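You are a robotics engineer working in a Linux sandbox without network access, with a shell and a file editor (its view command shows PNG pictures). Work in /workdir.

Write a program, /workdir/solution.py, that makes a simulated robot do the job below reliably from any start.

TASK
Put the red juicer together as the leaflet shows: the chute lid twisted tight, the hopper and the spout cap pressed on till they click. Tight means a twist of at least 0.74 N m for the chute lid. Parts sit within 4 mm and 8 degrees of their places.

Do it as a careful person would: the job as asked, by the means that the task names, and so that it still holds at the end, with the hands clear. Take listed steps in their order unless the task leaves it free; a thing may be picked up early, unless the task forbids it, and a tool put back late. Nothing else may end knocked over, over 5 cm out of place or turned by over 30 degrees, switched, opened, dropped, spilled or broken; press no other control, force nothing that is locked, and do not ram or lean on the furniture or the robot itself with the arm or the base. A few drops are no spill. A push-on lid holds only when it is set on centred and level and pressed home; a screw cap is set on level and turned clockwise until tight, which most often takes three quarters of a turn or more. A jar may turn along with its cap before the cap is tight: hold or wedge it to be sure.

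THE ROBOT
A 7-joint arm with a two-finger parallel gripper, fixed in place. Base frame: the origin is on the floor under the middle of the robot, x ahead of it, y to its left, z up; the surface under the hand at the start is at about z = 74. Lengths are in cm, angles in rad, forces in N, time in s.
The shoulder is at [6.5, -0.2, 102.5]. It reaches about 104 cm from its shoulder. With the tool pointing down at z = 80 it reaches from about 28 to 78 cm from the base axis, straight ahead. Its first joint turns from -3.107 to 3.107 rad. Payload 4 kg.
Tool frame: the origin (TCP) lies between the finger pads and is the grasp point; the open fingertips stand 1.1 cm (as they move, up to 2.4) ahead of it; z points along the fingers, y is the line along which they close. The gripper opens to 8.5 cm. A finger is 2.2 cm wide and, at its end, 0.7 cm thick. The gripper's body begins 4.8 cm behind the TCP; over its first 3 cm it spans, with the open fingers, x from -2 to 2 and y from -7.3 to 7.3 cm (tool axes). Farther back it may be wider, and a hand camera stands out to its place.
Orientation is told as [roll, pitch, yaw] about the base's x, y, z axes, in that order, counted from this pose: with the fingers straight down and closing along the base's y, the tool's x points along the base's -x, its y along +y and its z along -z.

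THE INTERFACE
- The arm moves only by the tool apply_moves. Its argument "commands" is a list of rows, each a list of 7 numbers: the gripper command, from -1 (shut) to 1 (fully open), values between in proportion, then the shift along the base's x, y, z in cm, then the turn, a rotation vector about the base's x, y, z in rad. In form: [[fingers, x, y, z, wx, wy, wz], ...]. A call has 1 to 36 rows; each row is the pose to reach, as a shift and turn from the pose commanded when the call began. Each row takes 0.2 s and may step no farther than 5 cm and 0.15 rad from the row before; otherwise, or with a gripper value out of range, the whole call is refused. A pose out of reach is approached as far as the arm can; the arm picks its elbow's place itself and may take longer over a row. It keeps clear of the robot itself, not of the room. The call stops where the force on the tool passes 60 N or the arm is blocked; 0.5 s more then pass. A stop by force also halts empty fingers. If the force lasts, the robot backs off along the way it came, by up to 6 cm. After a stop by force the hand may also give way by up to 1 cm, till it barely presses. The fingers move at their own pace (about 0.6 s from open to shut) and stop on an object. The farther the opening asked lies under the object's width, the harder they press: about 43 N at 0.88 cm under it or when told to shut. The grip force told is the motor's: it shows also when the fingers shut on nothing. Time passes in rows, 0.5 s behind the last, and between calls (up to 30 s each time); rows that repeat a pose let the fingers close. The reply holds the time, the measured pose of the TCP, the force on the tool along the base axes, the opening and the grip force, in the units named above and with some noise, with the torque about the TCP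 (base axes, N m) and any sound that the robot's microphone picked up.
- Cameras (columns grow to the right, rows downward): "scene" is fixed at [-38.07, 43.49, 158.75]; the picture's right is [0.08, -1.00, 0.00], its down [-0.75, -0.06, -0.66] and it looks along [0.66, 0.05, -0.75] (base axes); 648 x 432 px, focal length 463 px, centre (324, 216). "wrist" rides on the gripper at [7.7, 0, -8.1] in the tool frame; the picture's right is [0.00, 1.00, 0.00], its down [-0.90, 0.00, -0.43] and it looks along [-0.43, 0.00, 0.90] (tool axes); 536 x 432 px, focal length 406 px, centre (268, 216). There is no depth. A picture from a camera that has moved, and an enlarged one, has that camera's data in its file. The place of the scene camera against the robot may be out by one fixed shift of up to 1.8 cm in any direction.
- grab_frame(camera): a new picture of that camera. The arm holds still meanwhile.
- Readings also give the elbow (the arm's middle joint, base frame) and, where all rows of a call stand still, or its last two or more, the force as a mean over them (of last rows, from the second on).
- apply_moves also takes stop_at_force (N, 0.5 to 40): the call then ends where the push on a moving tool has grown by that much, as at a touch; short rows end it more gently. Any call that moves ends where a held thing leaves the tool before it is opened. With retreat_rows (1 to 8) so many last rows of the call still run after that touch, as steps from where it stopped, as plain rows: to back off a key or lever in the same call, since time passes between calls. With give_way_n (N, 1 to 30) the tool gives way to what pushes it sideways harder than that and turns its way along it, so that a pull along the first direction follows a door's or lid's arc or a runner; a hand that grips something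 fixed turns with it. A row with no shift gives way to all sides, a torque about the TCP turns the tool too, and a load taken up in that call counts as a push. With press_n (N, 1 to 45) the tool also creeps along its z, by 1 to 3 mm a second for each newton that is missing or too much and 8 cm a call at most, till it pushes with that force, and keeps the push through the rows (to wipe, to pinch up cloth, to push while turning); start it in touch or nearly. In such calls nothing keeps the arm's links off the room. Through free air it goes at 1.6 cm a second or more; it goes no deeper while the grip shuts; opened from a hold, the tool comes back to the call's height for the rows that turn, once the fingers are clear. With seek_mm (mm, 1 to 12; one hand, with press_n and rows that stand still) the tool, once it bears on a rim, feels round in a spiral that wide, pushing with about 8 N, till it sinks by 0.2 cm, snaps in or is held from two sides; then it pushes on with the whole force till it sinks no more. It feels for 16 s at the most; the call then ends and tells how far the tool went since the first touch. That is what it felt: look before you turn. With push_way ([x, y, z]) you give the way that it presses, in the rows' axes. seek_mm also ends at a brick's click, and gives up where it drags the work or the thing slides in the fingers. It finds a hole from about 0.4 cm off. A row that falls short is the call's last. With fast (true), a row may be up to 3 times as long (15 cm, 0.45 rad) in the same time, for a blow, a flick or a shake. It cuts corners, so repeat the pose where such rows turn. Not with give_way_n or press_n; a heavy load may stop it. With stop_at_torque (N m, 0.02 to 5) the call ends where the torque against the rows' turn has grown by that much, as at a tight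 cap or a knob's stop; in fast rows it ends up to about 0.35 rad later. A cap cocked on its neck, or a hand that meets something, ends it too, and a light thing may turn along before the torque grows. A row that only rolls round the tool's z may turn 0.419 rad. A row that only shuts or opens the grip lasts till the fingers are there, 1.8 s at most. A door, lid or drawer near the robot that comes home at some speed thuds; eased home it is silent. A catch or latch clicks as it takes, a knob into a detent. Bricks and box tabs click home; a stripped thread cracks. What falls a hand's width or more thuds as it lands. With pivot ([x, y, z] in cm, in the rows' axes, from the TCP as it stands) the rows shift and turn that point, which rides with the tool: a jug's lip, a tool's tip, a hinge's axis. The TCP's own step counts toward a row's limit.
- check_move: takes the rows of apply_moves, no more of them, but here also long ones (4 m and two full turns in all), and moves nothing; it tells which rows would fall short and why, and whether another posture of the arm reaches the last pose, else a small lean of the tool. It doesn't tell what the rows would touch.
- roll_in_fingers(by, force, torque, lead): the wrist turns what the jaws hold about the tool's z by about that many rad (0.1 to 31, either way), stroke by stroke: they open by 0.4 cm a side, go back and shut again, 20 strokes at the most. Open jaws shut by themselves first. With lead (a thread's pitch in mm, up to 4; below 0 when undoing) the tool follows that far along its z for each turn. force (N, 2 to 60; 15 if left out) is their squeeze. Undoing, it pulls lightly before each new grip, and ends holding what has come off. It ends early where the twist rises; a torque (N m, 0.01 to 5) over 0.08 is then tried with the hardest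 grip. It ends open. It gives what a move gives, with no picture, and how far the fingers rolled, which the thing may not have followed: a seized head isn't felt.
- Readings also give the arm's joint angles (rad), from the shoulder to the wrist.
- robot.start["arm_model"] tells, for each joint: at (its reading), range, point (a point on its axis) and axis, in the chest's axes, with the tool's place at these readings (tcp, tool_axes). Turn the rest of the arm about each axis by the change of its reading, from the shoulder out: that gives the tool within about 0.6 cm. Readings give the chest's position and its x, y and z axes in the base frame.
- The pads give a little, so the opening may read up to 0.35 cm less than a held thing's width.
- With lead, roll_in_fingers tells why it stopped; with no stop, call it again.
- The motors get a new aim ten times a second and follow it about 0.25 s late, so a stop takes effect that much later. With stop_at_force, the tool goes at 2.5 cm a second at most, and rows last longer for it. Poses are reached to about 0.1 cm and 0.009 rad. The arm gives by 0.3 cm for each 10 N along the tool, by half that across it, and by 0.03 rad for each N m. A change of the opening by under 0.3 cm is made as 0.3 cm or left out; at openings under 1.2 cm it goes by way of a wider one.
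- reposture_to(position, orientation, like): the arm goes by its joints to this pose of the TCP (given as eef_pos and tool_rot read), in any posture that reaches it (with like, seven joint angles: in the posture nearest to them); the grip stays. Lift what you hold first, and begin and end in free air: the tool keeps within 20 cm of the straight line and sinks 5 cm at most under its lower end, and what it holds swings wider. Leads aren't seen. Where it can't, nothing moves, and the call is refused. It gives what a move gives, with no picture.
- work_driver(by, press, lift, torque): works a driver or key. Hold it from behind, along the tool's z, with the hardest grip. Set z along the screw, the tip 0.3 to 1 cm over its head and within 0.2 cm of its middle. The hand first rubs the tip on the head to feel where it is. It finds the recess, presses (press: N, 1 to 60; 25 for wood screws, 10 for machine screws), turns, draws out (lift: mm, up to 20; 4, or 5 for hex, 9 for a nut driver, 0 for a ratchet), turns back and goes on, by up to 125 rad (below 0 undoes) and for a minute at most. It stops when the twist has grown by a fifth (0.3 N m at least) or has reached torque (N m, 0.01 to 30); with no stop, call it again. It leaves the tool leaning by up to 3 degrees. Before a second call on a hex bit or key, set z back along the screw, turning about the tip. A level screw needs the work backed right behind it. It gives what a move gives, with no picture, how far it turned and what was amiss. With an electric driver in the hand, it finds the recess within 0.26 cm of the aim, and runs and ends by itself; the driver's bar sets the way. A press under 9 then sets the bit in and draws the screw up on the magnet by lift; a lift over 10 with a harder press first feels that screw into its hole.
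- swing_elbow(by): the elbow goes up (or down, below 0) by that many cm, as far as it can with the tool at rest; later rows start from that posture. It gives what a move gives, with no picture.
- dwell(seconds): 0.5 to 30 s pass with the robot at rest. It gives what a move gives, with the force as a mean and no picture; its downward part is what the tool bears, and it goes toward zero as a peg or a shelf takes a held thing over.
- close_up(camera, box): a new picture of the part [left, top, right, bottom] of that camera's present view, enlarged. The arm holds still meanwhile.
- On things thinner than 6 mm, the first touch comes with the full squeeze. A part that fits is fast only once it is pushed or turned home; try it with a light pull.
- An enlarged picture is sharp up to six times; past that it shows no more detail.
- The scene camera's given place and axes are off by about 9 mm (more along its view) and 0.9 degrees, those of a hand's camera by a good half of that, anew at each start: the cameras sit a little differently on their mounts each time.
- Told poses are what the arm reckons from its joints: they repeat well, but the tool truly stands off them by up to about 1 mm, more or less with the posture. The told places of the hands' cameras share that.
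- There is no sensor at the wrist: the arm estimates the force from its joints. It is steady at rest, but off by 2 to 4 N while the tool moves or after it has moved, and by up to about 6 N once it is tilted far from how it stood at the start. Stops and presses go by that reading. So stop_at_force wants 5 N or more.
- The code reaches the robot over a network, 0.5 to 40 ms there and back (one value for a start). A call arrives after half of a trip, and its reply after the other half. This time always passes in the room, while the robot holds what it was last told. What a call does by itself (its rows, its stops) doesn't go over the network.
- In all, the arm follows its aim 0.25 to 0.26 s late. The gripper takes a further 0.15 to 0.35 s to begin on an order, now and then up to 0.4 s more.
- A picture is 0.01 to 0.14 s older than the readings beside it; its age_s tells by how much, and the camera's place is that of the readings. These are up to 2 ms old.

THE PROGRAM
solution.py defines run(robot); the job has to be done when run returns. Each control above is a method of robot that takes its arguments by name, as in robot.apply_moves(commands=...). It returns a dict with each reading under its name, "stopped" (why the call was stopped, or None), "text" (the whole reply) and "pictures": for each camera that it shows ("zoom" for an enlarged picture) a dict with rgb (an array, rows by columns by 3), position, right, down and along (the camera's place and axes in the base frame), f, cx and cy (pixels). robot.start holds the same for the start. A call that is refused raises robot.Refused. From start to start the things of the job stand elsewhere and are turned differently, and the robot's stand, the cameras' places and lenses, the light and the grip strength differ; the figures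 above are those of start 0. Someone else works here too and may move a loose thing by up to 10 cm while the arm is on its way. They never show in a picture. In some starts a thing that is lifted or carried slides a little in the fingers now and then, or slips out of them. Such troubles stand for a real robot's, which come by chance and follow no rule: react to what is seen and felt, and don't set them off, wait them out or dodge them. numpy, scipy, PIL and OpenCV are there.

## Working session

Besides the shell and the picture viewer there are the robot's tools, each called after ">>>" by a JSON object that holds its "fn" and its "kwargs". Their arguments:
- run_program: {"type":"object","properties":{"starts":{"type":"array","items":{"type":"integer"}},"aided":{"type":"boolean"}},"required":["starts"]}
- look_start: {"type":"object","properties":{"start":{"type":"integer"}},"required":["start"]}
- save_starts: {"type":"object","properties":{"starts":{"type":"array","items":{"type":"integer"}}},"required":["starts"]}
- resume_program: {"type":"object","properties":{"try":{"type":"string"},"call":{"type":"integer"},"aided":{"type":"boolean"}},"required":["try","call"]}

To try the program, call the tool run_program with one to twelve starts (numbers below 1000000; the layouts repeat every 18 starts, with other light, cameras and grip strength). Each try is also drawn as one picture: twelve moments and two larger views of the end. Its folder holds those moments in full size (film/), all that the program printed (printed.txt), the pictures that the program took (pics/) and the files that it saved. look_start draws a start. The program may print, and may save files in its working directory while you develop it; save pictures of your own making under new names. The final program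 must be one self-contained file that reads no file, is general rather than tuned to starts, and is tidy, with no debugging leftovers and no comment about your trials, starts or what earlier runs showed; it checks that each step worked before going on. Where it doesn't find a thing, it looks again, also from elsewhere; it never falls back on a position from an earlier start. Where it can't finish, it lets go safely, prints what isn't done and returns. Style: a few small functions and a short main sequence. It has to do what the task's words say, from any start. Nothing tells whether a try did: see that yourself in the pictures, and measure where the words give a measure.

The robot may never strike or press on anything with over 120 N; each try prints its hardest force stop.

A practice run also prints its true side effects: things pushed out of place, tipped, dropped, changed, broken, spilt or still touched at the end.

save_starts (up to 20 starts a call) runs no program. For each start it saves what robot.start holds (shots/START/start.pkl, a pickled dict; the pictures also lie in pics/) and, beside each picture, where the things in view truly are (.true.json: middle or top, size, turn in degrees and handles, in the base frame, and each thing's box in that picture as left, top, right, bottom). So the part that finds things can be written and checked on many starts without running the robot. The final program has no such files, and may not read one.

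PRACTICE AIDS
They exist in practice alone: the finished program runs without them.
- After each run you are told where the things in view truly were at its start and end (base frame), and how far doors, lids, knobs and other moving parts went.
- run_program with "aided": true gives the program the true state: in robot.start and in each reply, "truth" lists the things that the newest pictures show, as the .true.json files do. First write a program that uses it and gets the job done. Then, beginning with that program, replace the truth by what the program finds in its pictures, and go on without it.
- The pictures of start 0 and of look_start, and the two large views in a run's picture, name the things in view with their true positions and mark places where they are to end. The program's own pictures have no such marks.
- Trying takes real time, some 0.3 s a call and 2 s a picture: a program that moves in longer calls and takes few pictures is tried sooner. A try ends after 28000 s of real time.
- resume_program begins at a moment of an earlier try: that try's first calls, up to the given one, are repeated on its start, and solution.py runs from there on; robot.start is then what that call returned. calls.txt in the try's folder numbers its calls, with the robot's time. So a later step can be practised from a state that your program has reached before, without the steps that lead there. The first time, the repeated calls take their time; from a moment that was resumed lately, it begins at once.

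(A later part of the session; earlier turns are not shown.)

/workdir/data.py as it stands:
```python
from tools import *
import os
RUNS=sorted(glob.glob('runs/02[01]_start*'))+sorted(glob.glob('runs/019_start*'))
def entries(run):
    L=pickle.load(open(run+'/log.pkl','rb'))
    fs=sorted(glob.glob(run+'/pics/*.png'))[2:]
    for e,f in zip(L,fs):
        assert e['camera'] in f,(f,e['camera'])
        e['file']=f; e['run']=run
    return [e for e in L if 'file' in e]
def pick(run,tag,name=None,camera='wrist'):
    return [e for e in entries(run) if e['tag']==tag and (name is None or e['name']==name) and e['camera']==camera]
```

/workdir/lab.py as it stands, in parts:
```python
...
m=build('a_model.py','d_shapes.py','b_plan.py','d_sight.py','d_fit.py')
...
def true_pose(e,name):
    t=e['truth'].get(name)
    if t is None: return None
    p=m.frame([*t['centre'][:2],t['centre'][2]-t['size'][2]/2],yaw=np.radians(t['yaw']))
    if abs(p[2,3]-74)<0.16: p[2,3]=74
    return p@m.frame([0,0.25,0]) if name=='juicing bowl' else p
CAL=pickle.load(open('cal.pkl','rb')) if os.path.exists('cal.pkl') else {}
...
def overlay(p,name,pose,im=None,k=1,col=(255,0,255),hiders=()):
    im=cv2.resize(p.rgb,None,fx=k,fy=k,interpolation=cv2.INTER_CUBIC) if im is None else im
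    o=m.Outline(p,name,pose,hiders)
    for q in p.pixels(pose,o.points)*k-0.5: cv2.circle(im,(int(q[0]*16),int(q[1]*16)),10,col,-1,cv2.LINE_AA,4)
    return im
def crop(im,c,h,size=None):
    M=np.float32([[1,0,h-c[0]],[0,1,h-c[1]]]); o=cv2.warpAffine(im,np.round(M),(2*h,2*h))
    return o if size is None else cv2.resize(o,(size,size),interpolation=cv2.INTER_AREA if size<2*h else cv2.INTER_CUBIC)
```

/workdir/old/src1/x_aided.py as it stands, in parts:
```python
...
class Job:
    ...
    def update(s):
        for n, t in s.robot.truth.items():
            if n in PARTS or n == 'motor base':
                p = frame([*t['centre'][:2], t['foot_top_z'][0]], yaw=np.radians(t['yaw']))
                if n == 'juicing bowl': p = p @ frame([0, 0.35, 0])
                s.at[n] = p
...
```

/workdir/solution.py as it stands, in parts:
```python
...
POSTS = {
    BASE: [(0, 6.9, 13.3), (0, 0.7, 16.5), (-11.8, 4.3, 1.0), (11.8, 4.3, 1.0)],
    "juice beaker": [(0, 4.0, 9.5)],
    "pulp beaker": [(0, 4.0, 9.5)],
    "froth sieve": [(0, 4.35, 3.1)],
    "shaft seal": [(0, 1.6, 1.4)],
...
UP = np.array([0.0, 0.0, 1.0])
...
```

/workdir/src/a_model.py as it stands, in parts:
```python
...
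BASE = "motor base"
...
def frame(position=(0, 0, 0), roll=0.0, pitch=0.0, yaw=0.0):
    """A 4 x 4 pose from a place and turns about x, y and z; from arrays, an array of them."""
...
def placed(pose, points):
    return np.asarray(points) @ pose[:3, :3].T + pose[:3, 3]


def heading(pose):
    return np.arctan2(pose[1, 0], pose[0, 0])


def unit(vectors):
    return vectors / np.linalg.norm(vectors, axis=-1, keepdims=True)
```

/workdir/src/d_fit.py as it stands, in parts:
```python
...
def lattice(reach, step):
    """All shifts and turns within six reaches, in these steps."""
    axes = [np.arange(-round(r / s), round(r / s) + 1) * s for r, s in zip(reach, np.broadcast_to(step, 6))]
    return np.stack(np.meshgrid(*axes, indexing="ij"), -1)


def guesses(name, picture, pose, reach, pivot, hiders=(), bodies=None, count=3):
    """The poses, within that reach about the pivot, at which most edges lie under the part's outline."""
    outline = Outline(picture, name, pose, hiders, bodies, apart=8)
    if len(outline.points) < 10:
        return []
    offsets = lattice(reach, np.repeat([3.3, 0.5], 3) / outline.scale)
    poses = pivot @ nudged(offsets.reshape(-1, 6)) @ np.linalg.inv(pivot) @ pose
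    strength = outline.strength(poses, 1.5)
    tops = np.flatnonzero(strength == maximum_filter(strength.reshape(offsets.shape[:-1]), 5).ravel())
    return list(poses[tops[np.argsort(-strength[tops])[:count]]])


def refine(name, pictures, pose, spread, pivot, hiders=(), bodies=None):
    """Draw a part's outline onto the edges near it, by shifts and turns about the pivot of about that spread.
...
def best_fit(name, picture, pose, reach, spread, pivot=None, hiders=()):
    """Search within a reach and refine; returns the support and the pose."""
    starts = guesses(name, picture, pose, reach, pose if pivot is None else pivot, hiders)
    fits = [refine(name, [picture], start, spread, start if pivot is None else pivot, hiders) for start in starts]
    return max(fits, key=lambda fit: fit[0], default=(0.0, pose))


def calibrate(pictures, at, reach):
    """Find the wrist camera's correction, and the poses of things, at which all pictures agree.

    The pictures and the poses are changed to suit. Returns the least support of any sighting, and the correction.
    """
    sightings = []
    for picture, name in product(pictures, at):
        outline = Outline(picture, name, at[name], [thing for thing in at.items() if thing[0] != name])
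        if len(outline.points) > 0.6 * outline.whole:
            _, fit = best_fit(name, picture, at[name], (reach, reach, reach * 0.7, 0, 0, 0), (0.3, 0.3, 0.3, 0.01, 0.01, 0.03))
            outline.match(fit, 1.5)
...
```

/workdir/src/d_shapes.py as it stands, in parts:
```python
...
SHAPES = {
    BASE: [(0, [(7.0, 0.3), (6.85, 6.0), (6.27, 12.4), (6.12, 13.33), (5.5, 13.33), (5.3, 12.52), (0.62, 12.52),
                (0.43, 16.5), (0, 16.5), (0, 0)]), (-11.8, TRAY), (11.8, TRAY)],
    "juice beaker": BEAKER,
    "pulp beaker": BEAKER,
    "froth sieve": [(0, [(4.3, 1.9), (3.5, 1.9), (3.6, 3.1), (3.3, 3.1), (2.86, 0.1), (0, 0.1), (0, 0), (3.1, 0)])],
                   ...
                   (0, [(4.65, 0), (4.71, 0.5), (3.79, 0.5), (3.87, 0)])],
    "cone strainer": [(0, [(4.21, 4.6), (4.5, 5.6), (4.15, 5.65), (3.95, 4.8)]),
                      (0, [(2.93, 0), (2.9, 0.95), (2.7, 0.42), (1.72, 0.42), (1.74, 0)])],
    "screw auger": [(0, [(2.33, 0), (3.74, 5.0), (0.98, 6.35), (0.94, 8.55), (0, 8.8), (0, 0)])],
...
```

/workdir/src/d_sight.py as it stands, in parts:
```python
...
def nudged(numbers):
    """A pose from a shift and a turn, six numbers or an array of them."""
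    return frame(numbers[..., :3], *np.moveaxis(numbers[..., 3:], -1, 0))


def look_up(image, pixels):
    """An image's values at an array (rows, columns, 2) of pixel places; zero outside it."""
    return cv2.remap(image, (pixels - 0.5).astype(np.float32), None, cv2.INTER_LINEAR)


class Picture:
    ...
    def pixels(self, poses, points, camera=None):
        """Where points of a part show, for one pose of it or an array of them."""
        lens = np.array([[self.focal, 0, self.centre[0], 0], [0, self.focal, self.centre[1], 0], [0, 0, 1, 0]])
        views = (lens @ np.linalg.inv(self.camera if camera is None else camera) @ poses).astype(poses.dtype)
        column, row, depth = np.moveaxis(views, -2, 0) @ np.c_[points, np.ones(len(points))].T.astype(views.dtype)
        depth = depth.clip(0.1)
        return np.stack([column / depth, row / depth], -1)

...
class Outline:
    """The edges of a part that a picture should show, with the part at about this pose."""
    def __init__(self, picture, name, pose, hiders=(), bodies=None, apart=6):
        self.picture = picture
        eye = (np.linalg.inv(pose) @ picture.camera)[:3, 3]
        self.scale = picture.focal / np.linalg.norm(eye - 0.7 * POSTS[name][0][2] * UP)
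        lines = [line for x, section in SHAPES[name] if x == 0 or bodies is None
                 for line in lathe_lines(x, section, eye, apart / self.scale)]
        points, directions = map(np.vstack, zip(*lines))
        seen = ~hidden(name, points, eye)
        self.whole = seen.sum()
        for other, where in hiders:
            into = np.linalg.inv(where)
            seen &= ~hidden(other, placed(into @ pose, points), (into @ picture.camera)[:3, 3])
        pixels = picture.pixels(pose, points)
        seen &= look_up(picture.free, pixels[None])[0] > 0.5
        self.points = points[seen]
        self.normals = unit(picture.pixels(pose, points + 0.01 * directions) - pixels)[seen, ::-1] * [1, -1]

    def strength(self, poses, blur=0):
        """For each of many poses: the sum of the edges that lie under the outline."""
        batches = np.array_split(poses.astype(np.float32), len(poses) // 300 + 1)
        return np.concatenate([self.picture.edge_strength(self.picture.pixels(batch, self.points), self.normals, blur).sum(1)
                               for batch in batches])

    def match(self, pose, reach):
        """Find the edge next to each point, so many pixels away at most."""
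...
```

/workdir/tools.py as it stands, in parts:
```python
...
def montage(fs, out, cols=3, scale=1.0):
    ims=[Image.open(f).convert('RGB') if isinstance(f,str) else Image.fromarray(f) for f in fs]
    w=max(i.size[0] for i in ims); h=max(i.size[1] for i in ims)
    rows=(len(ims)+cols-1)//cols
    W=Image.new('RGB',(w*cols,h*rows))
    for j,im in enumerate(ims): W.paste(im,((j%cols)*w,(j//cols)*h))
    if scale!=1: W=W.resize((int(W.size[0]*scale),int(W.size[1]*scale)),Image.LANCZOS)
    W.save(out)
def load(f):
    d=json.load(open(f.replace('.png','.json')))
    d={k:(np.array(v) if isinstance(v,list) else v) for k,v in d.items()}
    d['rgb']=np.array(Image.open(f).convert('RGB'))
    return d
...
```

```bash
cd /workdir && python - <<'E'
s=open('src/d_fit.py').read()
s=s[:s.index('\n\ndef calibrate')]+'''

def calibrate(pictures, base):
    """Find the wrist camera's correction and the base's pose at which all pictures of the base agree.

    Returns them with the least support in any picture.
    """
    outlines = []
    for picture in pictures:
        outline = Outline(picture, BASE, base)
        if len(outline.points) > 0.6 * outline.whole:
            _, fit = best_fit(BASE, picture, base, (1.8, 1.8, 1.2, 0, 0, 0), (0.3, 0.3, 0.3, 0.01, 0.01, 0.03))
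            outline.match(fit, 1.5)
            outlines.append(outline)

    def unpack(numbers):
        return nudged(numbers[:6] * np.repeat([0.5, 0.008], 3)), base @ frame([*numbers[6:8], 0], yaw=0.05 * numbers[8])

    def misses(numbers):
        correction, pose = unpack(numbers)
        return np.concatenate([2 * numbers] + [outline.misses(pose, outline.picture.told @ correction) for outline in outlines])

    numbers = np.zeros(9)
    for reach in (3, 2, 1.5):
        numbers = least_squares(misses, numbers, loss="soft_l1", f_scale=0.5, ftol=1e-4).x
        correction, pose = unpack(numbers)
        for picture in pictures:
            picture.camera = picture.told @ correction
        for outline in outlines:
            outline.match(pose, reach)
    return min((outline.strength(pose[None])[0] / len(outline.points) for outline in outlines), default=0), correction, pose
'''
open('src/d_fit.py','w').write(s)
E
cat > t5.py <<'E'
from lab import *
from multiprocessing import Pool
cv2.setNumThreads(1)
CAL.update(pickle.load(open('selfcal.pkl','rb')))
def one(r):
    out=[]
    for e in pick(r,'lifted')+pick(r,'above'):
        n=e['name']; t=e['truth'].get(n)
        if t is None: continue
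        p=picture(e); g=e['guess']; H=e['hand']; t0=time.time()
        s,pose=m.best_fit(n,p,g,(0.6,0,0.6,0,0.06,0),(.3,.05,.3,.015,.05,.02),H)
        big=s<0.3
        if big: s,pose=m.best_fit(n,p,g,(2.2,0,2.2,0,0.12,0),(.3,.05,.3,.015,.05,.02),H)
        c=np.array([0,-0.25*(n=='juicing bowl'),t['size'][2]/2])
        err=H[:3,:3].T@(m.placed(pose,c)-t['centre']); off=H[:3,:3].T@(t['centre']-m.placed(g,c))
        tilt=np.degrees(np.arccos(pose[2,2])); dy=(np.degrees(m.heading(pose))-t['yaw']+180)%360-180
        peg=m.look_up(p.free,p.pixels(pose,np.array([[-10.4,0,3]]))[None])[0,0]
        out.append(dict(n=n,tag=e['tag'],s=s,err=err,off=off,tilt=tilt,tt=t['tilt'],dy=dy,t=time.time()-t0,file=e['file'],pose=pose,peg=peg,big=big))
    return out
if __name__=='__main__':
    with Pool(2) as P: R=sum(P.map(one,RUNS[:24],1),[])
    pickle.dump(R,open('t5.pkl','wb'))
    for n in m.STEPS:
        for tag in('lifted','above'):
            A=[x for x in R if x['n']==n and x['tag']==tag]; E=np.array([x['err'] for x in A]); S=[x['s'] for x in A]; O=np.array([x['off'] for x in A])
            print('%-14s %-6s n%d sup %.2f %.2f'%(n,tag,len(A),min(S),np.median(S)),'bias',np.median(E,0).round(2),'max',abs(E).max(0).round(2),'tilt err %.1f'%max(abs(x['tilt']-x['tt']) for x in A),'off',np.percentile(abs(O),80,0).round(2))
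    for x in R:
        if np.linalg.norm(x['off'])>.3 or np.linalg.norm(x['err'])>.35 or x['big']: print(x['n'],x['tag'],x['file'][5:],'off',x['off'].round(2),x['tt'],'err',x['err'].round(2),'%.1f %.2f'%(x['tilt'],x['s']))
    print([(round(x['dy'],1),int(x['peg'])) for x in R if x['n']=='juicing bowl' and x['tag']=='above'])
E
export OMP_NUM_THREADS=1 OPENBLAS_NUM_THREADS=1; time timeout 575 python t5.py | sed 's/np.float64//g'
```

```text
juice beaker   lifted n24 sup 0.53 0.68 bias [ 0.04  0.01 -0.  ] max [0.26 0.08 0.1 ] tilt err 0.6 off [0.08 0.06 0.13]
juice beaker   above  n25 sup 0.54 0.73 bias [ 0.07  0.02 -0.03] max [0.22 0.11 0.12] tilt err 0.7 off [0.06 0.05 0.06]
pulp beaker    lifted n25 sup 0.47 0.63 bias [ 0.02  0.02 -0.03] max [0.23 0.13 0.1 ] tilt err 0.4 off [0.09 0.07 0.14]
pulp beaker    above  n24 sup 0.39 0.64 bias [ 0.05  0.02 -0.02] max [0.21 0.17 0.23] tilt err 0.7 off [0.06 0.06 0.05]
froth sieve    lifted n24 sup 0.55 0.72 bias [ 0.06  0.03 -0.02] max [0.18 0.24 0.1 ] tilt err 0.8 off [0.06 0.07 0.1 ]
froth sieve    above  n24 sup 0.30 0.70 bias [ 0.03  0.02 -0.02] max [0.2  0.2  0.42] tilt err 3.9 off [0.07 0.07 0.06]
shaft seal     lifted n24 sup 0.50 0.68 bias [-0.13  0.01  0.18] max [0.25 0.11 0.29] tilt err 2.5 off [0.07 0.06 0.1 ]
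shaft seal     above  n24 sup 0.49 0.64 bias [-0.06  0.01  0.11] max [0.16 0.14 0.18] tilt err 1.9 off [0.05 0.08 0.05]
juicing bowl   lifted n24 sup 0.43 0.61 bias [ 0.04  0.02 -0.03] max [0.22 0.15 0.23] tilt err 0.7 off [0.2  0.1  0.09]
juicing bowl   above  n24 sup 0.45 0.54 bias [0.   0.   0.01] max [0.23 0.16 0.24] tilt err 0.9 off [0.12 0.1  0.08]
spout cap      lifted n23 sup 0.47 0.55 bias [ 0.   -0.    0.01] max [0.21 0.13 0.14] tilt err 0.8 off [0.06 0.08 0.1 ]
spout cap      above  n23 sup 0.48 0.60 bias [ 0.04 -0.01 -0.  ] max [0.16 0.1  0.11] tilt err 1.3 off [0.09 0.07 0.08]
wiper cage     lifted n20 sup 0.60 0.66 bias [0.03 0.03 0.02] max [0.13 0.18 0.08] tilt err 0.5 off [0.06 0.1  0.08]
wiper cage     above  n20 sup 0.52 0.62 bias [0.05 0.02 0.02] max [0.17 0.17 0.11] tilt err 0.7 off [0.05 0.06 0.1 ]
cone strainer  lifted n20 sup 0.46 0.51 bias [ 0.17  0.05 -0.27] max [0.3  0.21 0.41] tilt err 1.4 off [0.06 0.09 0.08]
cone strainer  above  n19 sup 0.38 0.47 bias [ 0.16  0.01 -0.24] max [0.28 0.16 0.52] tilt err 1.1 off [0.07 0.05 0.06]
screw auger    lifted n20 sup 0.61 0.77 bias [ 0.04  0.03 -0.03] max [0.2  0.17 0.09] tilt err 2.8 off [0.07 0.04 0.06]
screw auger    above  n19 sup 0.40 0.60 bias [ 0.06  0.01 -0.04] max [0.31 0.13 0.25] tilt err 2.1 off [0.07 0.07 0.07]
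chute lid      lifted n19 sup 0.56 0.72 bias [ 0.02  0.03 -0.05] max [0.14 0.25 0.3 ] tilt err 0.6 off [0.07 0.08 0.08]
chute lid      above  n19 sup 0.40 0.62 bias [ 0.02  0.02 -0.05] max [0.26 0.15 0.53] tilt err 1.3 off [0.05 0.06 0.07]
feed hopper    lifted n17 sup 0.52 0.67 bias [ 0.02 -0.    0.01] max [0.11 0.17 0.07] tilt err 0.8 off [0.07 0.09 0.06]
feed hopper    above  n17 sup 0.53 0.66 bias [ 0.02  0.03 -0.  ] max [0.1  0.12 0.07] tilt err 1.0 off [0.07 0.07 0.04]
food pusher    lifted n18 sup 0.51 0.63 bias [ 0.06  0.04 -0.06] max [0.18 0.17 0.14] tilt err 0.7 off [0.08 0.05 0.05]
food pusher    above  n17 sup 0.50 0.59 bias [ 0.09  0.02 -0.09] max [0.16 0.13 0.17] tilt err 0.7 off [0.11 0.07 0.09]
cone strainer lifted 020_start1/pics/231_wrist.png off [-0.02 -0.    0.04] 1 err [ 0.19  0.08 -0.36] 1.5 0.52
juicing bowl above 020_start1/pics/141_wrist.png off [ 0.32 -0.03 -0.06] 1 err [-0.    0.02 -0.03] 0.9 0.48
cone strainer lifted 020_start13/pics/232_wrist.png off [0.04 0.1  0.  ] 0 err [ 0.17 -0.12 -0.28] 1.4 0.50
cone strainer above 020_start13/pics/236_wrist.png off [0.09 0.05 0.11] 1 err [ 0.16 -0.14 -0.52] 1.9 0.47
food pusher above 020_start13/pics/348_wrist.png off [ 0.29 -0.12  1.45] 3 err [ 0.07  0.02 -0.17] 3.3 0.65
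screw auger above 020_start15/pics/250_wrist.png off [-0.09  0.02  0.29] 0 err [ 0.04  0.01 -0.07] 0.3 0.61
juicing bowl lifted 020_start3/pics/142_wrist.png off [0.54 0.01 0.02] 1 err [-0.02  0.04 -0.06] 0.8 0.70
juicing bowl above 020_start3/pics/145_wrist.png off [ 0.48 -0.05 -0.02] 1 err [ 0.06  0.05 -0.05] 0.8 0.65
cone strainer lifted 020_start4/pics/223_wrist.png off [-0.04  0.01  0.1 ] 1 err [ 0.24 -0.04 -0.31] 1.3 0.53
cone strainer above 020_start8/pics/250_wrist.png off [-0.01 -0.07  0.11] 1 err [ 0.16  0.12 -0.34] 1.9 0.49
screw auger above 020_start8/pics/270_wrist.png off [-0.02  0.02 -0.07] 0 err [ 0.31 -0.04 -0.25] 0.6 0.40
cone strainer lifted 020_start9/pics/232_wrist.png off [-0.11  0.   -0.01] 0 err [ 0.3   0.06 -0.36] 1.0 0.53
cone strainer above 020_start9/pics/236_wrist.png off [-0.07 -0.03  0.05] 1 err [ 0.21  0.06 -0.38] 1.7 0.52
juicing bowl lifted 021_start11/pics/144_wrist.png off [0.52 0.14 0.13] 1 err [ 0.1   0.02 -0.11] 0.6 0.66
chute lid above 021_start11/pics/267_wrist.png off [-0.01  0.04  0.06] 1 err [ 0.13  0.04 -0.37] 1.4 0.48
cone strainer lifted 021_start12/pics/225_wrist.png off [-0.01 -0.14 -0.  ] 1 err [ 0.22  0.21 -0.32] 1.9 0.49
froth sieve above 021_start12/pics/108_wrist.png off [-0.    0.26  0.09] 1 err [-0.13 -0.2   0.42] 4.9 0.30
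cone strainer above 021_start12/pics/230_wrist.png off [-0.08  0.03  0.04] 1 err [ 0.26  0.13 -0.24] 1.6 0.38
chute lid above 021_start12/pics/271_wrist.png off [-0.07  0.15  0.1 ] 1 err [ 0.26  0.05 -0.37] 1.9 0.46
juicing bowl lifted 021_start16/pics/156_wrist.png off [0.6  0.07 0.14] 1 err [-0.01  0.01 -0.03] 1.0 0.78
juice beaker above 021_start16/pics/062_wrist.png off [ 0.12 -0.04 -0.81] 2 err [ 0.11  0.1  -0.03] 1.6 0.80
cone strainer lifted 021_start17/pics/220_wrist.png off [-0.01 -0.06  0.08] 1 err [ 0.18  0.16 -0.39] 1.5 0.51
cone strainer above 021_start17/pics/222_wrist.png off [ 0.05 -0.01  0.02] 1 err [ 0.11  0.16 -0.33] 2.1 0.45
chute lid above 021_start17/pics/270_wrist.png off [0.02 0.07 0.  ] 0 err [-0.21  0.03  0.53] 1.3 0.40
juicing bowl lifted 021_start21/pics/153_wrist.png off [0.5  0.09 0.19] 1 err [ 0.08  0.01 -0.02] 1.2 0.57
food pusher above 021_start21/pics/363_wrist.png off [-0.17  0.09  1.81] 1 err [ 0.11  0.03 -0.15] 0.7 0.52
cone strainer lifted 021_start23/pics/232_wrist.png off [ 0.03 -0.1  -0.05] 1 err [ 0.25  0.14 -0.4 ] 1.3 0.53
cone strainer lifted 021_start25/pics/236_wrist.png off [-0.06  0.07  0.02] 1 err [ 0.23 -0.07 -0.34] 1.6 0.51
cone strainer lifted 021_start28/pics/233_wrist.png off [ 0.02 -0.08  0.06] 1 err [ 0.14  0.12 -0.41] 1.5 0.52
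cone strainer above 021_start31/pics/236_wrist.png off [-0.06 -0.07  0.05] 1 err [ 0.28 -0.   -0.26] 1.8 0.38
[((-0.3), 0), ((2.3), 0), ((1.3), 0), ((-1.0), 1), ((0.7), 0), ((-0.7), 0), ((4.0), 0), ((0.9), 0), ((-0.1), 0), ((1.0), 0), ((0.1), 1), ((-1.9), 0), ((0.1), 0), ((-0.0), 1), ((0.1), 1), ((-0.1), 0), ((0.0), 0), ((0.1), 0), ((0.1), 0), ((-0.3), 0), ((-0.0), 0), ((-0.2), 0), ((-0.3), 1), ((-0.2), 0)]
real	0m39.514s
user	1m14.063s
sys	0m1.149s
```

```bash
cd /workdir && python - <<'E'
from lab import *
CAL.update(pickle.load(open('selfcal.pkl','rb')))
R=pickle.load(open('t5.pkl','rb')); E={e['file']:e for r in RUNS[:24] for e in entries(r)}
ims=[]
A=[x for x in R if x['n']=='juicing bowl' and x['tag']=='above'][:8]+[x for x in R if x['tag']=='above' and abs(x['err'][2])>0.36 and x['n']!='cone strainer']
for x in A[:12]:
    p=picture(E[x['file']]); ims.append(overlay(p,x['n'],x['pose']))
montage(ims,'pics/m0.png',4,0.85)
E
```

```text
(no output)
```

View /workdir/pics/m0.png

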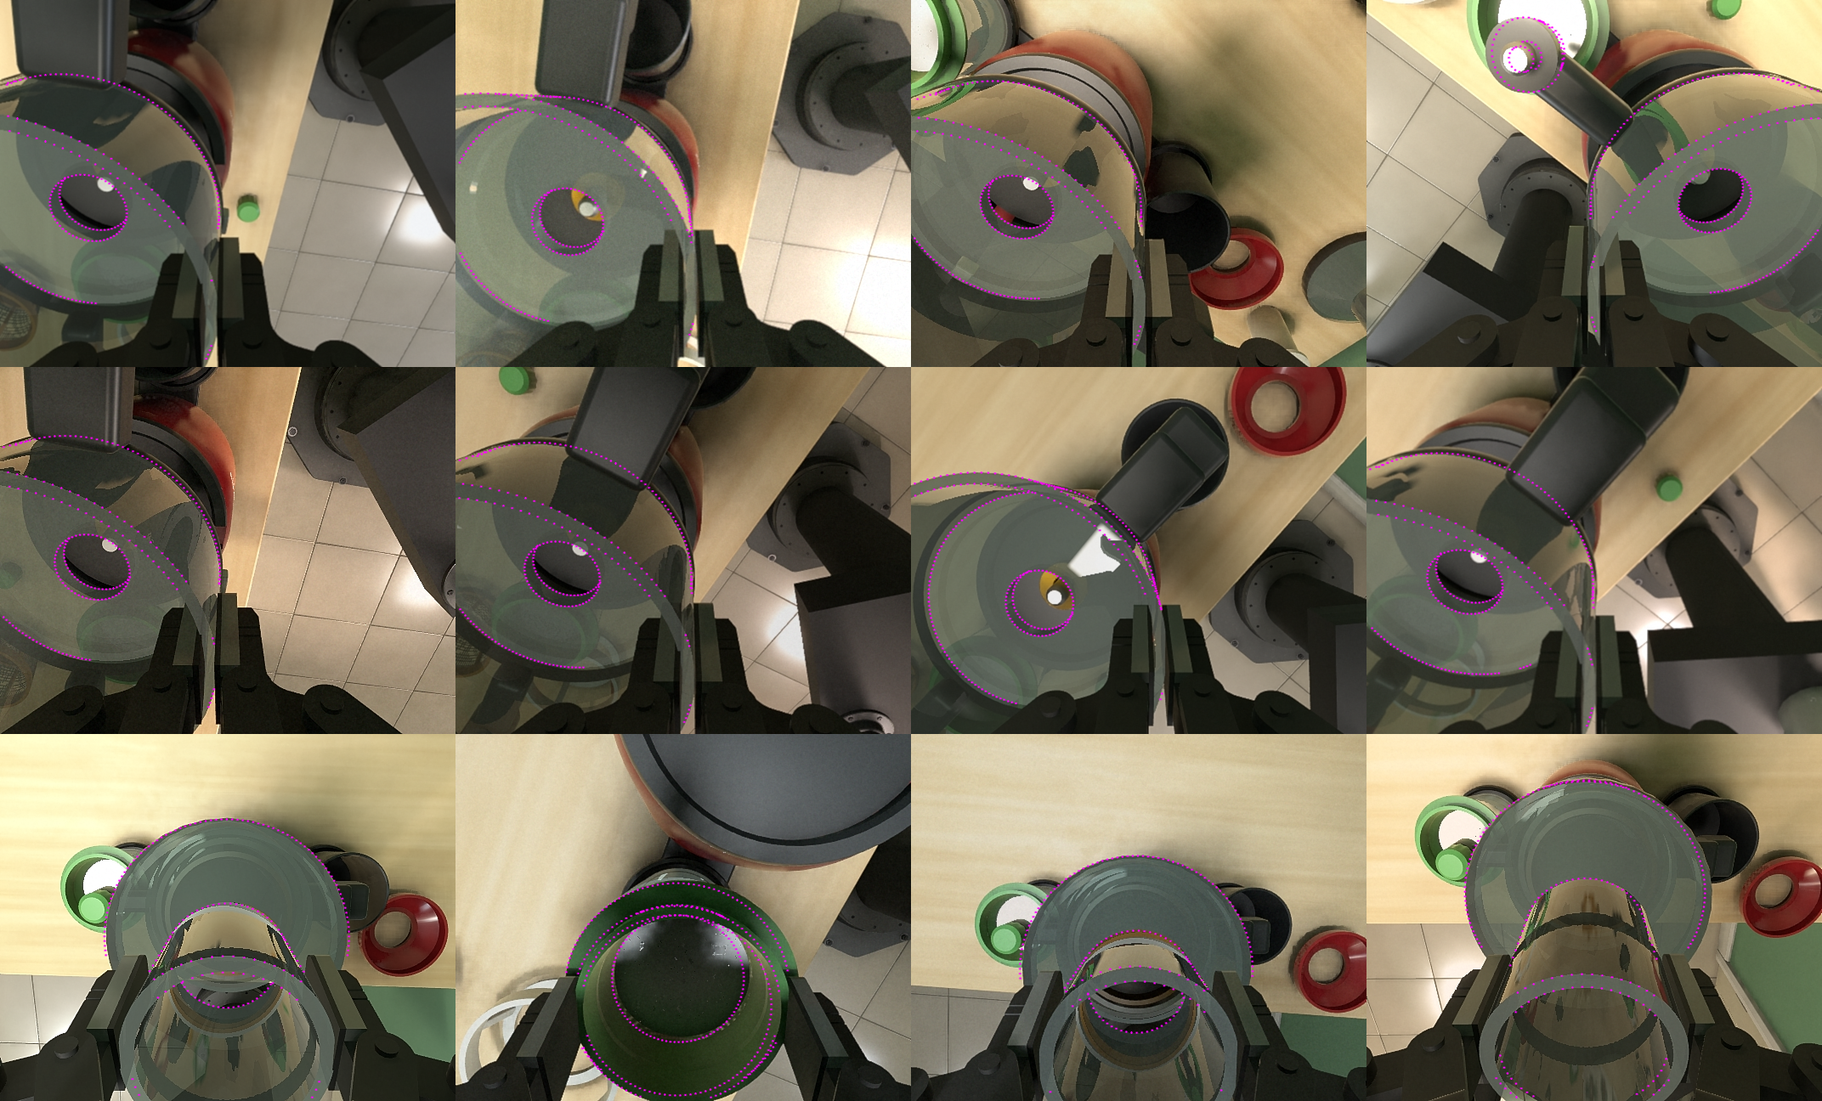

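```bash
cd /workdir && cat > rz4.py <<'E'
from lab import *
name=sys.argv[1]; r0,r1,z0,z1=map(float,sys.argv[2:6]); st=0.02
rs=np.arange(r0,r1,st); zs=np.arange(z0,z1,st); rr,zz=np.meshgrid(rs,zs); acc=np.zeros(rr.shape+(3,)); cnt=np.zeros_like(acc)+1e-6
ims=[]
for r in RUNS[:24]:
    for e in pick(r,'near',name)[:1]+pick(r,'hover',name)[:1]+pick(r,'hover','wiper cage')[:1]+pick(r,'hover','juice beaker')[:1]:
        pose=true_pose(e,name)
        if pose is None or pose[2,3]>74.2: continue
        p=picture(e); _,pose=m.refine(name,[p],pose,(.05,.05,0,0,0,0),pose)
        eye=(np.linalg.inv(pose)@p.camera)[:3,3]; b=np.arctan2(eye[1],eye[0])
        if len(ims)<2 and e['tag']=='near':
            k=3; c=p.pixels(pose,np.array([[0,0,3.5]]))[0]*k; ims.append(crop(overlay(p,name,pose,k=k),c,450,700))
        for a in np.arange(36)*np.pi/18+0.1:
            c,s=np.cos(a+b),np.sin(a+b)
            P=np.stack([rr*c,rr*s,zz],-1).reshape(-1,3); q=p.pixels(pose,P); t=m.unit(p.pixels(pose,P+0.01*np.array([-s,c,0]))-q).reshape(rr.shape+(2,)); q=q.reshape(t.shape)
            E=m.look_up(p.edges*p.free[...,None],q); x,y=t[...,1],-t[...,0]
            k=0 if np.cos(a)<-0.5 else 1 if np.cos(a)>0.5 else 2
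            acc[...,k]+=E[...,0]*(x*x-y*y)+E[...,1]*2*x*y; cnt[...,k]+=m.look_up(p.free,q)
k=700//len(zs); I=cv2.resize(((acc/cnt).clip(0,1)**0.8*255).astype(np.uint8),None,fx=k,fy=k)[::-1].copy()
X=lambda r:int((r-rs[0])/st*k+k/2); Y=lambda z:int(I.shape[0]-(z-zs[0])/st*k-k/2)
for r in np.arange(0,8,.5):
    for z in np.arange(0,18,.5): cv2.circle(I,(X(r),Y(z)),2,(200,200,200),-1); cv2.putText(I,'%.1f'%z,(0,Y(z)+4),0,0.4,(255,255,0))
    cv2.putText(I,'%.1f'%r,(X(r)-8,12),0,0.4,(255,255,0))
for x,sec in m.SHAPES[name]: cv2.polylines(I,[np.array([(X(r),Y(z)) for r,z in sec])],True,(255,255,0),1)
Image.fromarray(np.hstack([np.pad(i,((0,700-i.shape[0]),(0,4),(0,0))) for i in ims[:1]+[I]])).save('pics/m0.png')
E
python rz4.py "cone strainer" 1.2 5 -0.4 6.4
```

```text
(no output)
```

View /workdir/pics/m0.png

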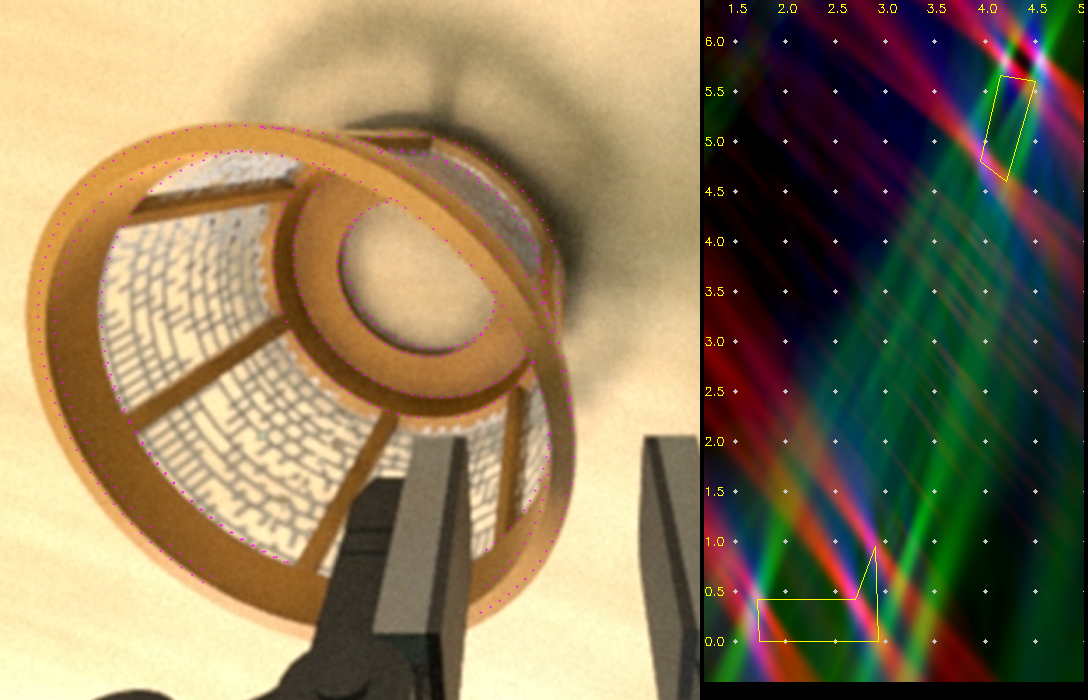

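```bash
cd /workdir && python - <<'E'
s=open('src/d_shapes.py').read()
s=s.replace('[(4.21, 4.6), (4.5, 5.6), (4.15, 5.65), (3.95, 4.8)]','[(4.33, 4.83), (4.56, 5.8), (4.2, 5.8), (3.98, 4.83)]').replace('[(2.93, 0), (2.9, 0.95), (2.7, 0.42), (1.72, 0.42), (1.74, 0)]','[(3.0, 0), (3.2, 1.0), (2.88, 1.0), (2.72, 0.42), (1.72, 0.42), (1.74, 0)]')
open('src/d_shapes.py','w').write(s)
s=open('src/d_fit.py').read()
s=s.replace('''    offsets = lattice(reach, np.repeat([3.3, 0.5], 3) / outline.scale)''','''    offsets = lattice(reach, np.repeat([3.3, 0.45], 3) / outline.scale)''')
s=s.replace('''    starts = guesses(name, picture, pose, reach, pose if pivot is None else pivot, hiders)
''','''    starts = [pose] + guesses(name, picture, pose, reach, pose if pivot is None else pivot, hiders, count=5)
''').replace(', default=(0.0, pose))',')')
open('src/d_fit.py','w').write(s)
s=open('src/d_sight.py').read()
s=s.replace('eye - 0.7 * POSTS[name][0][2] * UP','eye - max(height for _, _, height in POSTS[name]) * UP')
open('src/d_sight.py','w').write(s)
s=open('t5.py').read()
s=s.replace("s,pose=m.best_fit(n,p,g,(0.6,0,0.6,0,0.06,0),(.3,.05,.3,.015,.05,.02),H)","SP=(.1,.05,.3,.02,.05,.06); s,pose=m.best_fit(n,p,g,(0.3,0,0.9,0,0.06,0.09*(n=='juicing bowl')),SP,H)").replace("big=s<0.3","big=s<0.45").replace("if big: s,pose=m.best_fit(n,p,g,(2.2,0,2.2,0,0.12,0),(.3,.05,.3,.015,.05,.02),H)","if big: s,pose=max((s,pose),m.best_fit(n,p,g,(1.0,0,2.4,0,0.12,0),SP,H),key=lambda f:f[0])")
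s=s.replace("np.linalg.norm(x['err'])>.35","np.linalg.norm(x['err'])>.3")
open('t5.py','w').write(s)
E
export OMP_NUM_THREADS=1 OPENBLAS_NUM_THREADS=1; time timeout 575 python t5.py | sed 's/np.float64//g'
```

```text
juice beaker   lifted n24 sup 0.54 0.69 bias [ 0.03  0.01 -0.  ] max [0.25 0.11 0.1 ] tilt err 0.3 off [0.08 0.06 0.13]
juice beaker   above  n25 sup 0.56 0.74 bias [ 0.07  0.02 -0.03] max [0.22 0.11 0.12] tilt err 0.7 off [0.06 0.05 0.06]
pulp beaker    lifted n25 sup 0.49 0.64 bias [ 0.02  0.02 -0.03] max [0.24 0.13 0.09] tilt err 0.5 off [0.09 0.07 0.14]
pulp beaker    above  n24 sup 0.47 0.65 bias [ 0.05  0.02 -0.01] max [0.21 0.17 0.09] tilt err 0.6 off [0.06 0.06 0.05]
froth sieve    lifted n24 sup 0.34 0.70 bias [ 0.06  0.04 -0.02] max [0.5  0.24 0.19] tilt err 7.0 off [0.06 0.07 0.1 ]
froth sieve    above  n24 sup 0.32 0.56 bias [0.03 0.01 0.01] max [0.74 0.17 0.35] tilt err 6.7 off [0.07 0.07 0.06]
shaft seal     lifted n24 sup 0.52 0.69 bias [-0.11  0.01  0.18] max [0.25 0.11 0.28] tilt err 2.4 off [0.07 0.06 0.1 ]
shaft seal     above  n24 sup 0.50 0.64 bias [-0.05  0.01  0.09] max [0.15 0.14 0.17] tilt err 1.9 off [0.05 0.08 0.05]
juicing bowl   lifted n24 sup 0.50 0.61 bias [ 0.03  0.02 -0.04] max [0.14 0.15 0.13] tilt err 0.7 off [0.2  0.1  0.09]
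juicing bowl   above  n24 sup 0.49 0.54 bias [-0.02  0.    0.01] max [0.21 0.12 0.27] tilt err 0.8 off [0.12 0.1  0.08]
spout cap      lifted n23 sup 0.48 0.56 bias [-0.   -0.    0.01] max [0.21 0.13 0.14] tilt err 0.8 off [0.06 0.08 0.1 ]
spout cap      above  n23 sup 0.49 0.60 bias [ 0.05 -0.01 -0.01] max [0.16 0.1  0.1 ] tilt err 1.4 off [0.09 0.07 0.08]
wiper cage     lifted n20 sup 0.59 0.66 bias [0.03 0.04 0.02] max [0.13 0.18 0.08] tilt err 0.5 off [0.06 0.1  0.08]
wiper cage     above  n20 sup 0.52 0.62 bias [0.05 0.02 0.02] max [0.17 0.16 0.11] tilt err 0.7 off [0.05 0.06 0.1 ]
cone strainer  lifted n20 sup 0.55 0.62 bias [ 0.05  0.01 -0.05] max [0.16 0.19 0.09] tilt err 0.6 off [0.06 0.09 0.08]
cone strainer  above  n19 sup 0.44 0.56 bias [ 0.05  0.02 -0.06] max [0.15 0.15 0.12] tilt err 0.5 off [0.07 0.05 0.06]
screw auger    lifted n20 sup 0.43 0.79 bias [ 0.04  0.04 -0.02] max [0.17 0.17 0.16] tilt err 2.5 off [0.07 0.04 0.06]
screw auger    above  n19 sup 0.28 0.64 bias [ 0.05  0.02 -0.03] max [0.59 0.13 2.38] tilt err 3.0 off [0.07 0.07 0.07]
chute lid      lifted n19 sup 0.56 0.74 bias [ 0.01  0.03 -0.05] max [0.14 0.25 0.3 ] tilt err 0.6 off [0.07 0.08 0.08]
chute lid      above  n19 sup 0.40 0.67 bias [ 0.02  0.02 -0.06] max [0.14 0.15 0.15] tilt err 0.7 off [0.05 0.06 0.07]
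feed hopper    lifted n17 sup 0.53 0.68 bias [ 0.02 -0.    0.01] max [0.11 0.16 0.07] tilt err 0.8 off [0.07 0.09 0.06]
feed hopper    above  n17 sup 0.54 0.66 bias [0.03 0.03 0.  ] max [0.1  0.13 0.06] tilt err 0.9 off [0.07 0.07 0.04]
food pusher    lifted n18 sup 0.53 0.64 bias [ 0.06  0.03 -0.06] max [0.18 0.17 0.14] tilt err 0.7 off [0.08 0.05 0.05]
food pusher    above  n17 sup 0.52 0.62 bias [ 0.09  0.02 -0.09] max [0.16 0.13 0.14] tilt err 1.2 off [0.11 0.07 0.09]
froth sieve above 020_start0/pics/117_wrist.png off [-0.05 -0.12  0.02] 0 err [0.07 0.04 0.27] 1.9 0.41
shaft seal lifted 020_start1/pics/114_wrist.png off [-0.07  0.01  0.01] 0 err [-0.25  0.03  0.18] 2.2 0.52
juicing bowl above 020_start1/pics/141_wrist.png off [ 0.32 -0.03 -0.06] 1 err [-0.02  0.01 -0.03] 1.0 0.49
shaft seal lifted 020_start10/pics/123_wrist.png off [-0.09 -0.   -0.1 ] 1 err [-0.16 -0.    0.28] 1.8 0.65
juicing bowl above 020_start10/pics/152_wrist.png off [0.15 0.13 0.1 ] 0 err [-0.21 -0.12  0.2 ] 0.8 0.52
food pusher above 020_start13/pics/348_wrist.png off [ 0.29 -0.12  1.45] 3 err [ 0.13  0.02 -0.13] 4.2 0.62
screw auger above 020_start15/pics/250_wrist.png off [-0.09  0.02  0.29] 0 err [ 0.05  0.01 -0.07] 0.3 0.65
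froth sieve lifted 020_start3/pics/098_wrist.png off [-0.03  0.05  0.01] 1 err [ 0.2  -0.05 -0.19] 1.1 0.40
juicing bowl lifted 020_start3/pics/142_wrist.png off [0.54 0.01 0.02] 1 err [-0.03  0.03 -0.05] 0.8 0.70
juicing bowl above 020_start3/pics/145_wrist.png off [ 0.48 -0.05 -0.02] 1 err [ 0.05  0.04 -0.05] 0.8 0.66
froth sieve lifted 020_start7/pics/104_wrist.png off [-0.1   0.07  0.05] 0 err [-0.5  -0.1   0.16] 7.0 0.34
froth sieve above 020_start8/pics/123_wrist.png off [-0.01  0.04  0.03] 0 err [-0.74  0.02  0.29] 6.7 0.33
juicing bowl lifted 021_start11/pics/144_wrist.png off [0.52 0.14 0.13] 1 err [ 0.07  0.03 -0.08] 1.1 0.69
froth sieve above 021_start11/pics/102_wrist.png off [-0.    0.04 -0.05] 0 err [-0.5  -0.02  0.28] 0.8 0.32
froth sieve above 021_start12/pics/108_wrist.png off [-0.    0.26  0.09] 1 err [ 0.41 -0.17 -0.35] 3.3 0.32
chute lid above 021_start12/pics/271_wrist.png off [-0.07  0.15  0.1 ] 1 err [ 0.05 -0.06 -0.15] 1.3 0.40
cone strainer above 021_start14/pics/227_wrist.png off [-0.02  0.02  0.03] 1 err [ 0.07 -0.05 -0.02] 0.9 0.44
juicing bowl lifted 021_start16/pics/156_wrist.png off [0.6  0.07 0.14] 1 err [-0.02 -0.01 -0.02] 1.0 0.76
juice beaker above 021_start16/pics/062_wrist.png off [ 0.12 -0.04 -0.81] 2 err [ 0.11  0.1  -0.03] 1.6 0.81
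froth sieve above 021_start16/pics/114_wrist.png off [-0.03 -0.02 -0.02] 0 err [-0.46 -0.04  0.15] 6.7 0.39
froth sieve lifted 021_start18/pics/123_wrist.png off [ 0.03 -0.01  0.07] 0 err [-0.07  0.06  0.04] 4.2 0.37
screw auger lifted 021_start18/pics/282_wrist.png off [-0.03 -0.02  0.05] 0 err [ 0.16  0.09 -0.16] 0.1 0.43
froth sieve above 021_start18/pics/129_wrist.png off [-0.12  0.02  0.01] 0 err [ 0.02  0.05 -0.04] 1.1 0.63
screw auger above 021_start18/pics/303_wrist.png off [-0.01 -0.06  0.06] 0 err [-0.59  0.11  2.38] 0.3 0.28
froth sieve lifted 021_start21/pics/107_wrist.png off [-0.01  0.01  0.02] 0 err [ 0.21  0.03 -0.11] 0.7 0.40
juicing bowl lifted 021_start21/pics/153_wrist.png off [0.5  0.09 0.19] 1 err [ 0.07 -0.   -0.01] 1.3 0.56
food pusher above 021_start21/pics/363_wrist.png off [-0.17  0.09  1.81] 1 err [ 0.11  0.03 -0.14] 0.8 0.54
chute lid lifted 021_start23/pics/276_wrist.png off [-0.02  0.02  0.1 ] 0 err [ 0.14  0.02 -0.3 ] 0.6 0.63
shaft seal lifted 021_start25/pics/123_wrist.png off [-0.06 -0.07 -0.11] 0 err [-0.17  0.06  0.27] 2.1 0.63
juicing bowl above 021_start25/pics/160_wrist.png off [ 0.07 -0.02 -0.04] 1 err [ 0.16  0.03 -0.27] 0.8 0.51
shaft seal lifted 021_start28/pics/126_wrist.png off [ 0.01  0.01 -0.07] 1 err [-0.2   0.04  0.23] 1.9 0.66
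[((-0.5), 0), ((-0.9), 0), ((1.4), 0), ((-0.5), 1), ((0.9), 0), ((1.5), 0), ((2.3), 0), ((1.9), 0), ((2.1), 0), ((1.5), 0), ((0.1), 1), ((-1.7), 0), ((-2.0), 0), ((-0.0), 1), ((0.4), 1), ((-0.2), 0), ((-0.7), 0), ((-2.4), 0), ((-0.3), 0), ((-2.6), 0), ((-0.0), 0), ((0.0), 0), ((-0.3), 1), ((-3.6), 0)]
real	1m0.534s
user	1m54.629s
sys	0m1.254s
```

```bash
cd /workdir && cat > yz.py <<'E'
from lab import *
name='juicing bowl'; st=0.02
ys=np.arange(-2.5,2.5,st); zs=np.arange(-0.5,5,st); yy,zz=np.meshgrid(ys,zs); out=[]; ims=[]
ACC={}
for r in RUNS[:24]:
    for e in pick(r,'near',name)[:1]+pick(r,'hover',name)[:1]+pick(r,'survey')+pick(r,'hover','wiper cage')[:1]+pick(r,'hover','cone strainer')[:1]+pick(r,'placed','wiper cage')[:1]+pick(r,'lifted',name)[:1]:
        pose=true_pose(e,name)
        if pose is None: continue
        p=picture(e); s,pose=m.refine(name,[p],pose,(.05,.05,0.05,0,0,0.005),pose)
        if s<0.3: continue
        eye=(np.linalg.inv(pose)@p.camera)[:3,3]
        q=p.pixels(pose,np.array([[9,0,3.]]))
        if e['tag'] in('near','hover') and len(ims)<6 and 60<q[0,0]<476 and 60<q[0,1]<300: ims.append(crop(cv2.resize(p.rgb,None,fx=2,fy=2),q[0]*2,150))
        for key,xs in (('a',(6.6,7.2,7.8,8.4)),('b',(10.0,10.5,11)),('c',(-7,-7.7,-8.4))):
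            acc,cnt=ACC.setdefault(key,(np.zeros(yy.shape+(3,)),np.zeros(yy.shape+(3,))+1e-6))
            for x0 in xs:
                P=np.stack([x0+0*yy,yy,zz],-1).reshape(-1,3); q=p.pixels(pose,P); t=m.unit(p.pixels(pose,P+[0.01,0,0])-q).reshape(yy.shape+(2,)); q=q.reshape(t.shape)
                E=m.look_up(p.edges*p.free[...,None],q); x,y=t[...,1],-t[...,0]; sl=eye[1]/eye[2]; k=0 if sl<-.15 else 1 if sl>.15 else 2
                acc[...,k]+=E[...,0]*(x*x-y*y)+E[...,1]*2*x*y; cnt[...,k]+=m.look_up(p.free,q)
for key,(acc,cnt) in ACC.items():
    k=2; I=cv2.resize(((acc/cnt).clip(0,1)**0.8*255).astype(np.uint8),None,fx=k,fy=k)[::-1].copy()
    X=lambda r:int((r-ys[0])/st*k+k/2); Y=lambda z:int(I.shape[0]-(z-zs[0])/st*k-k/2)
    for r in np.arange(-2,2.1,.5):
        for z in np.arange(0,5,.5): cv2.circle(I,(X(r),Y(z)),2,(200,200,200),-1); cv2.putText(I,'%.1f'%z,(0,Y(z)+4),0,0.4,(255,255,0))
        cv2.putText(I,'%.1f'%r,(X(r)-8,12),0,0.4,(255,255,0))
    out.append(I)
A=np.hstack(out); B=np.hstack(ims[:5]); Image.fromarray(np.vstack([A,B])).save('pics/m0.png')
E
python yz.py
```

```text
(no output)
```

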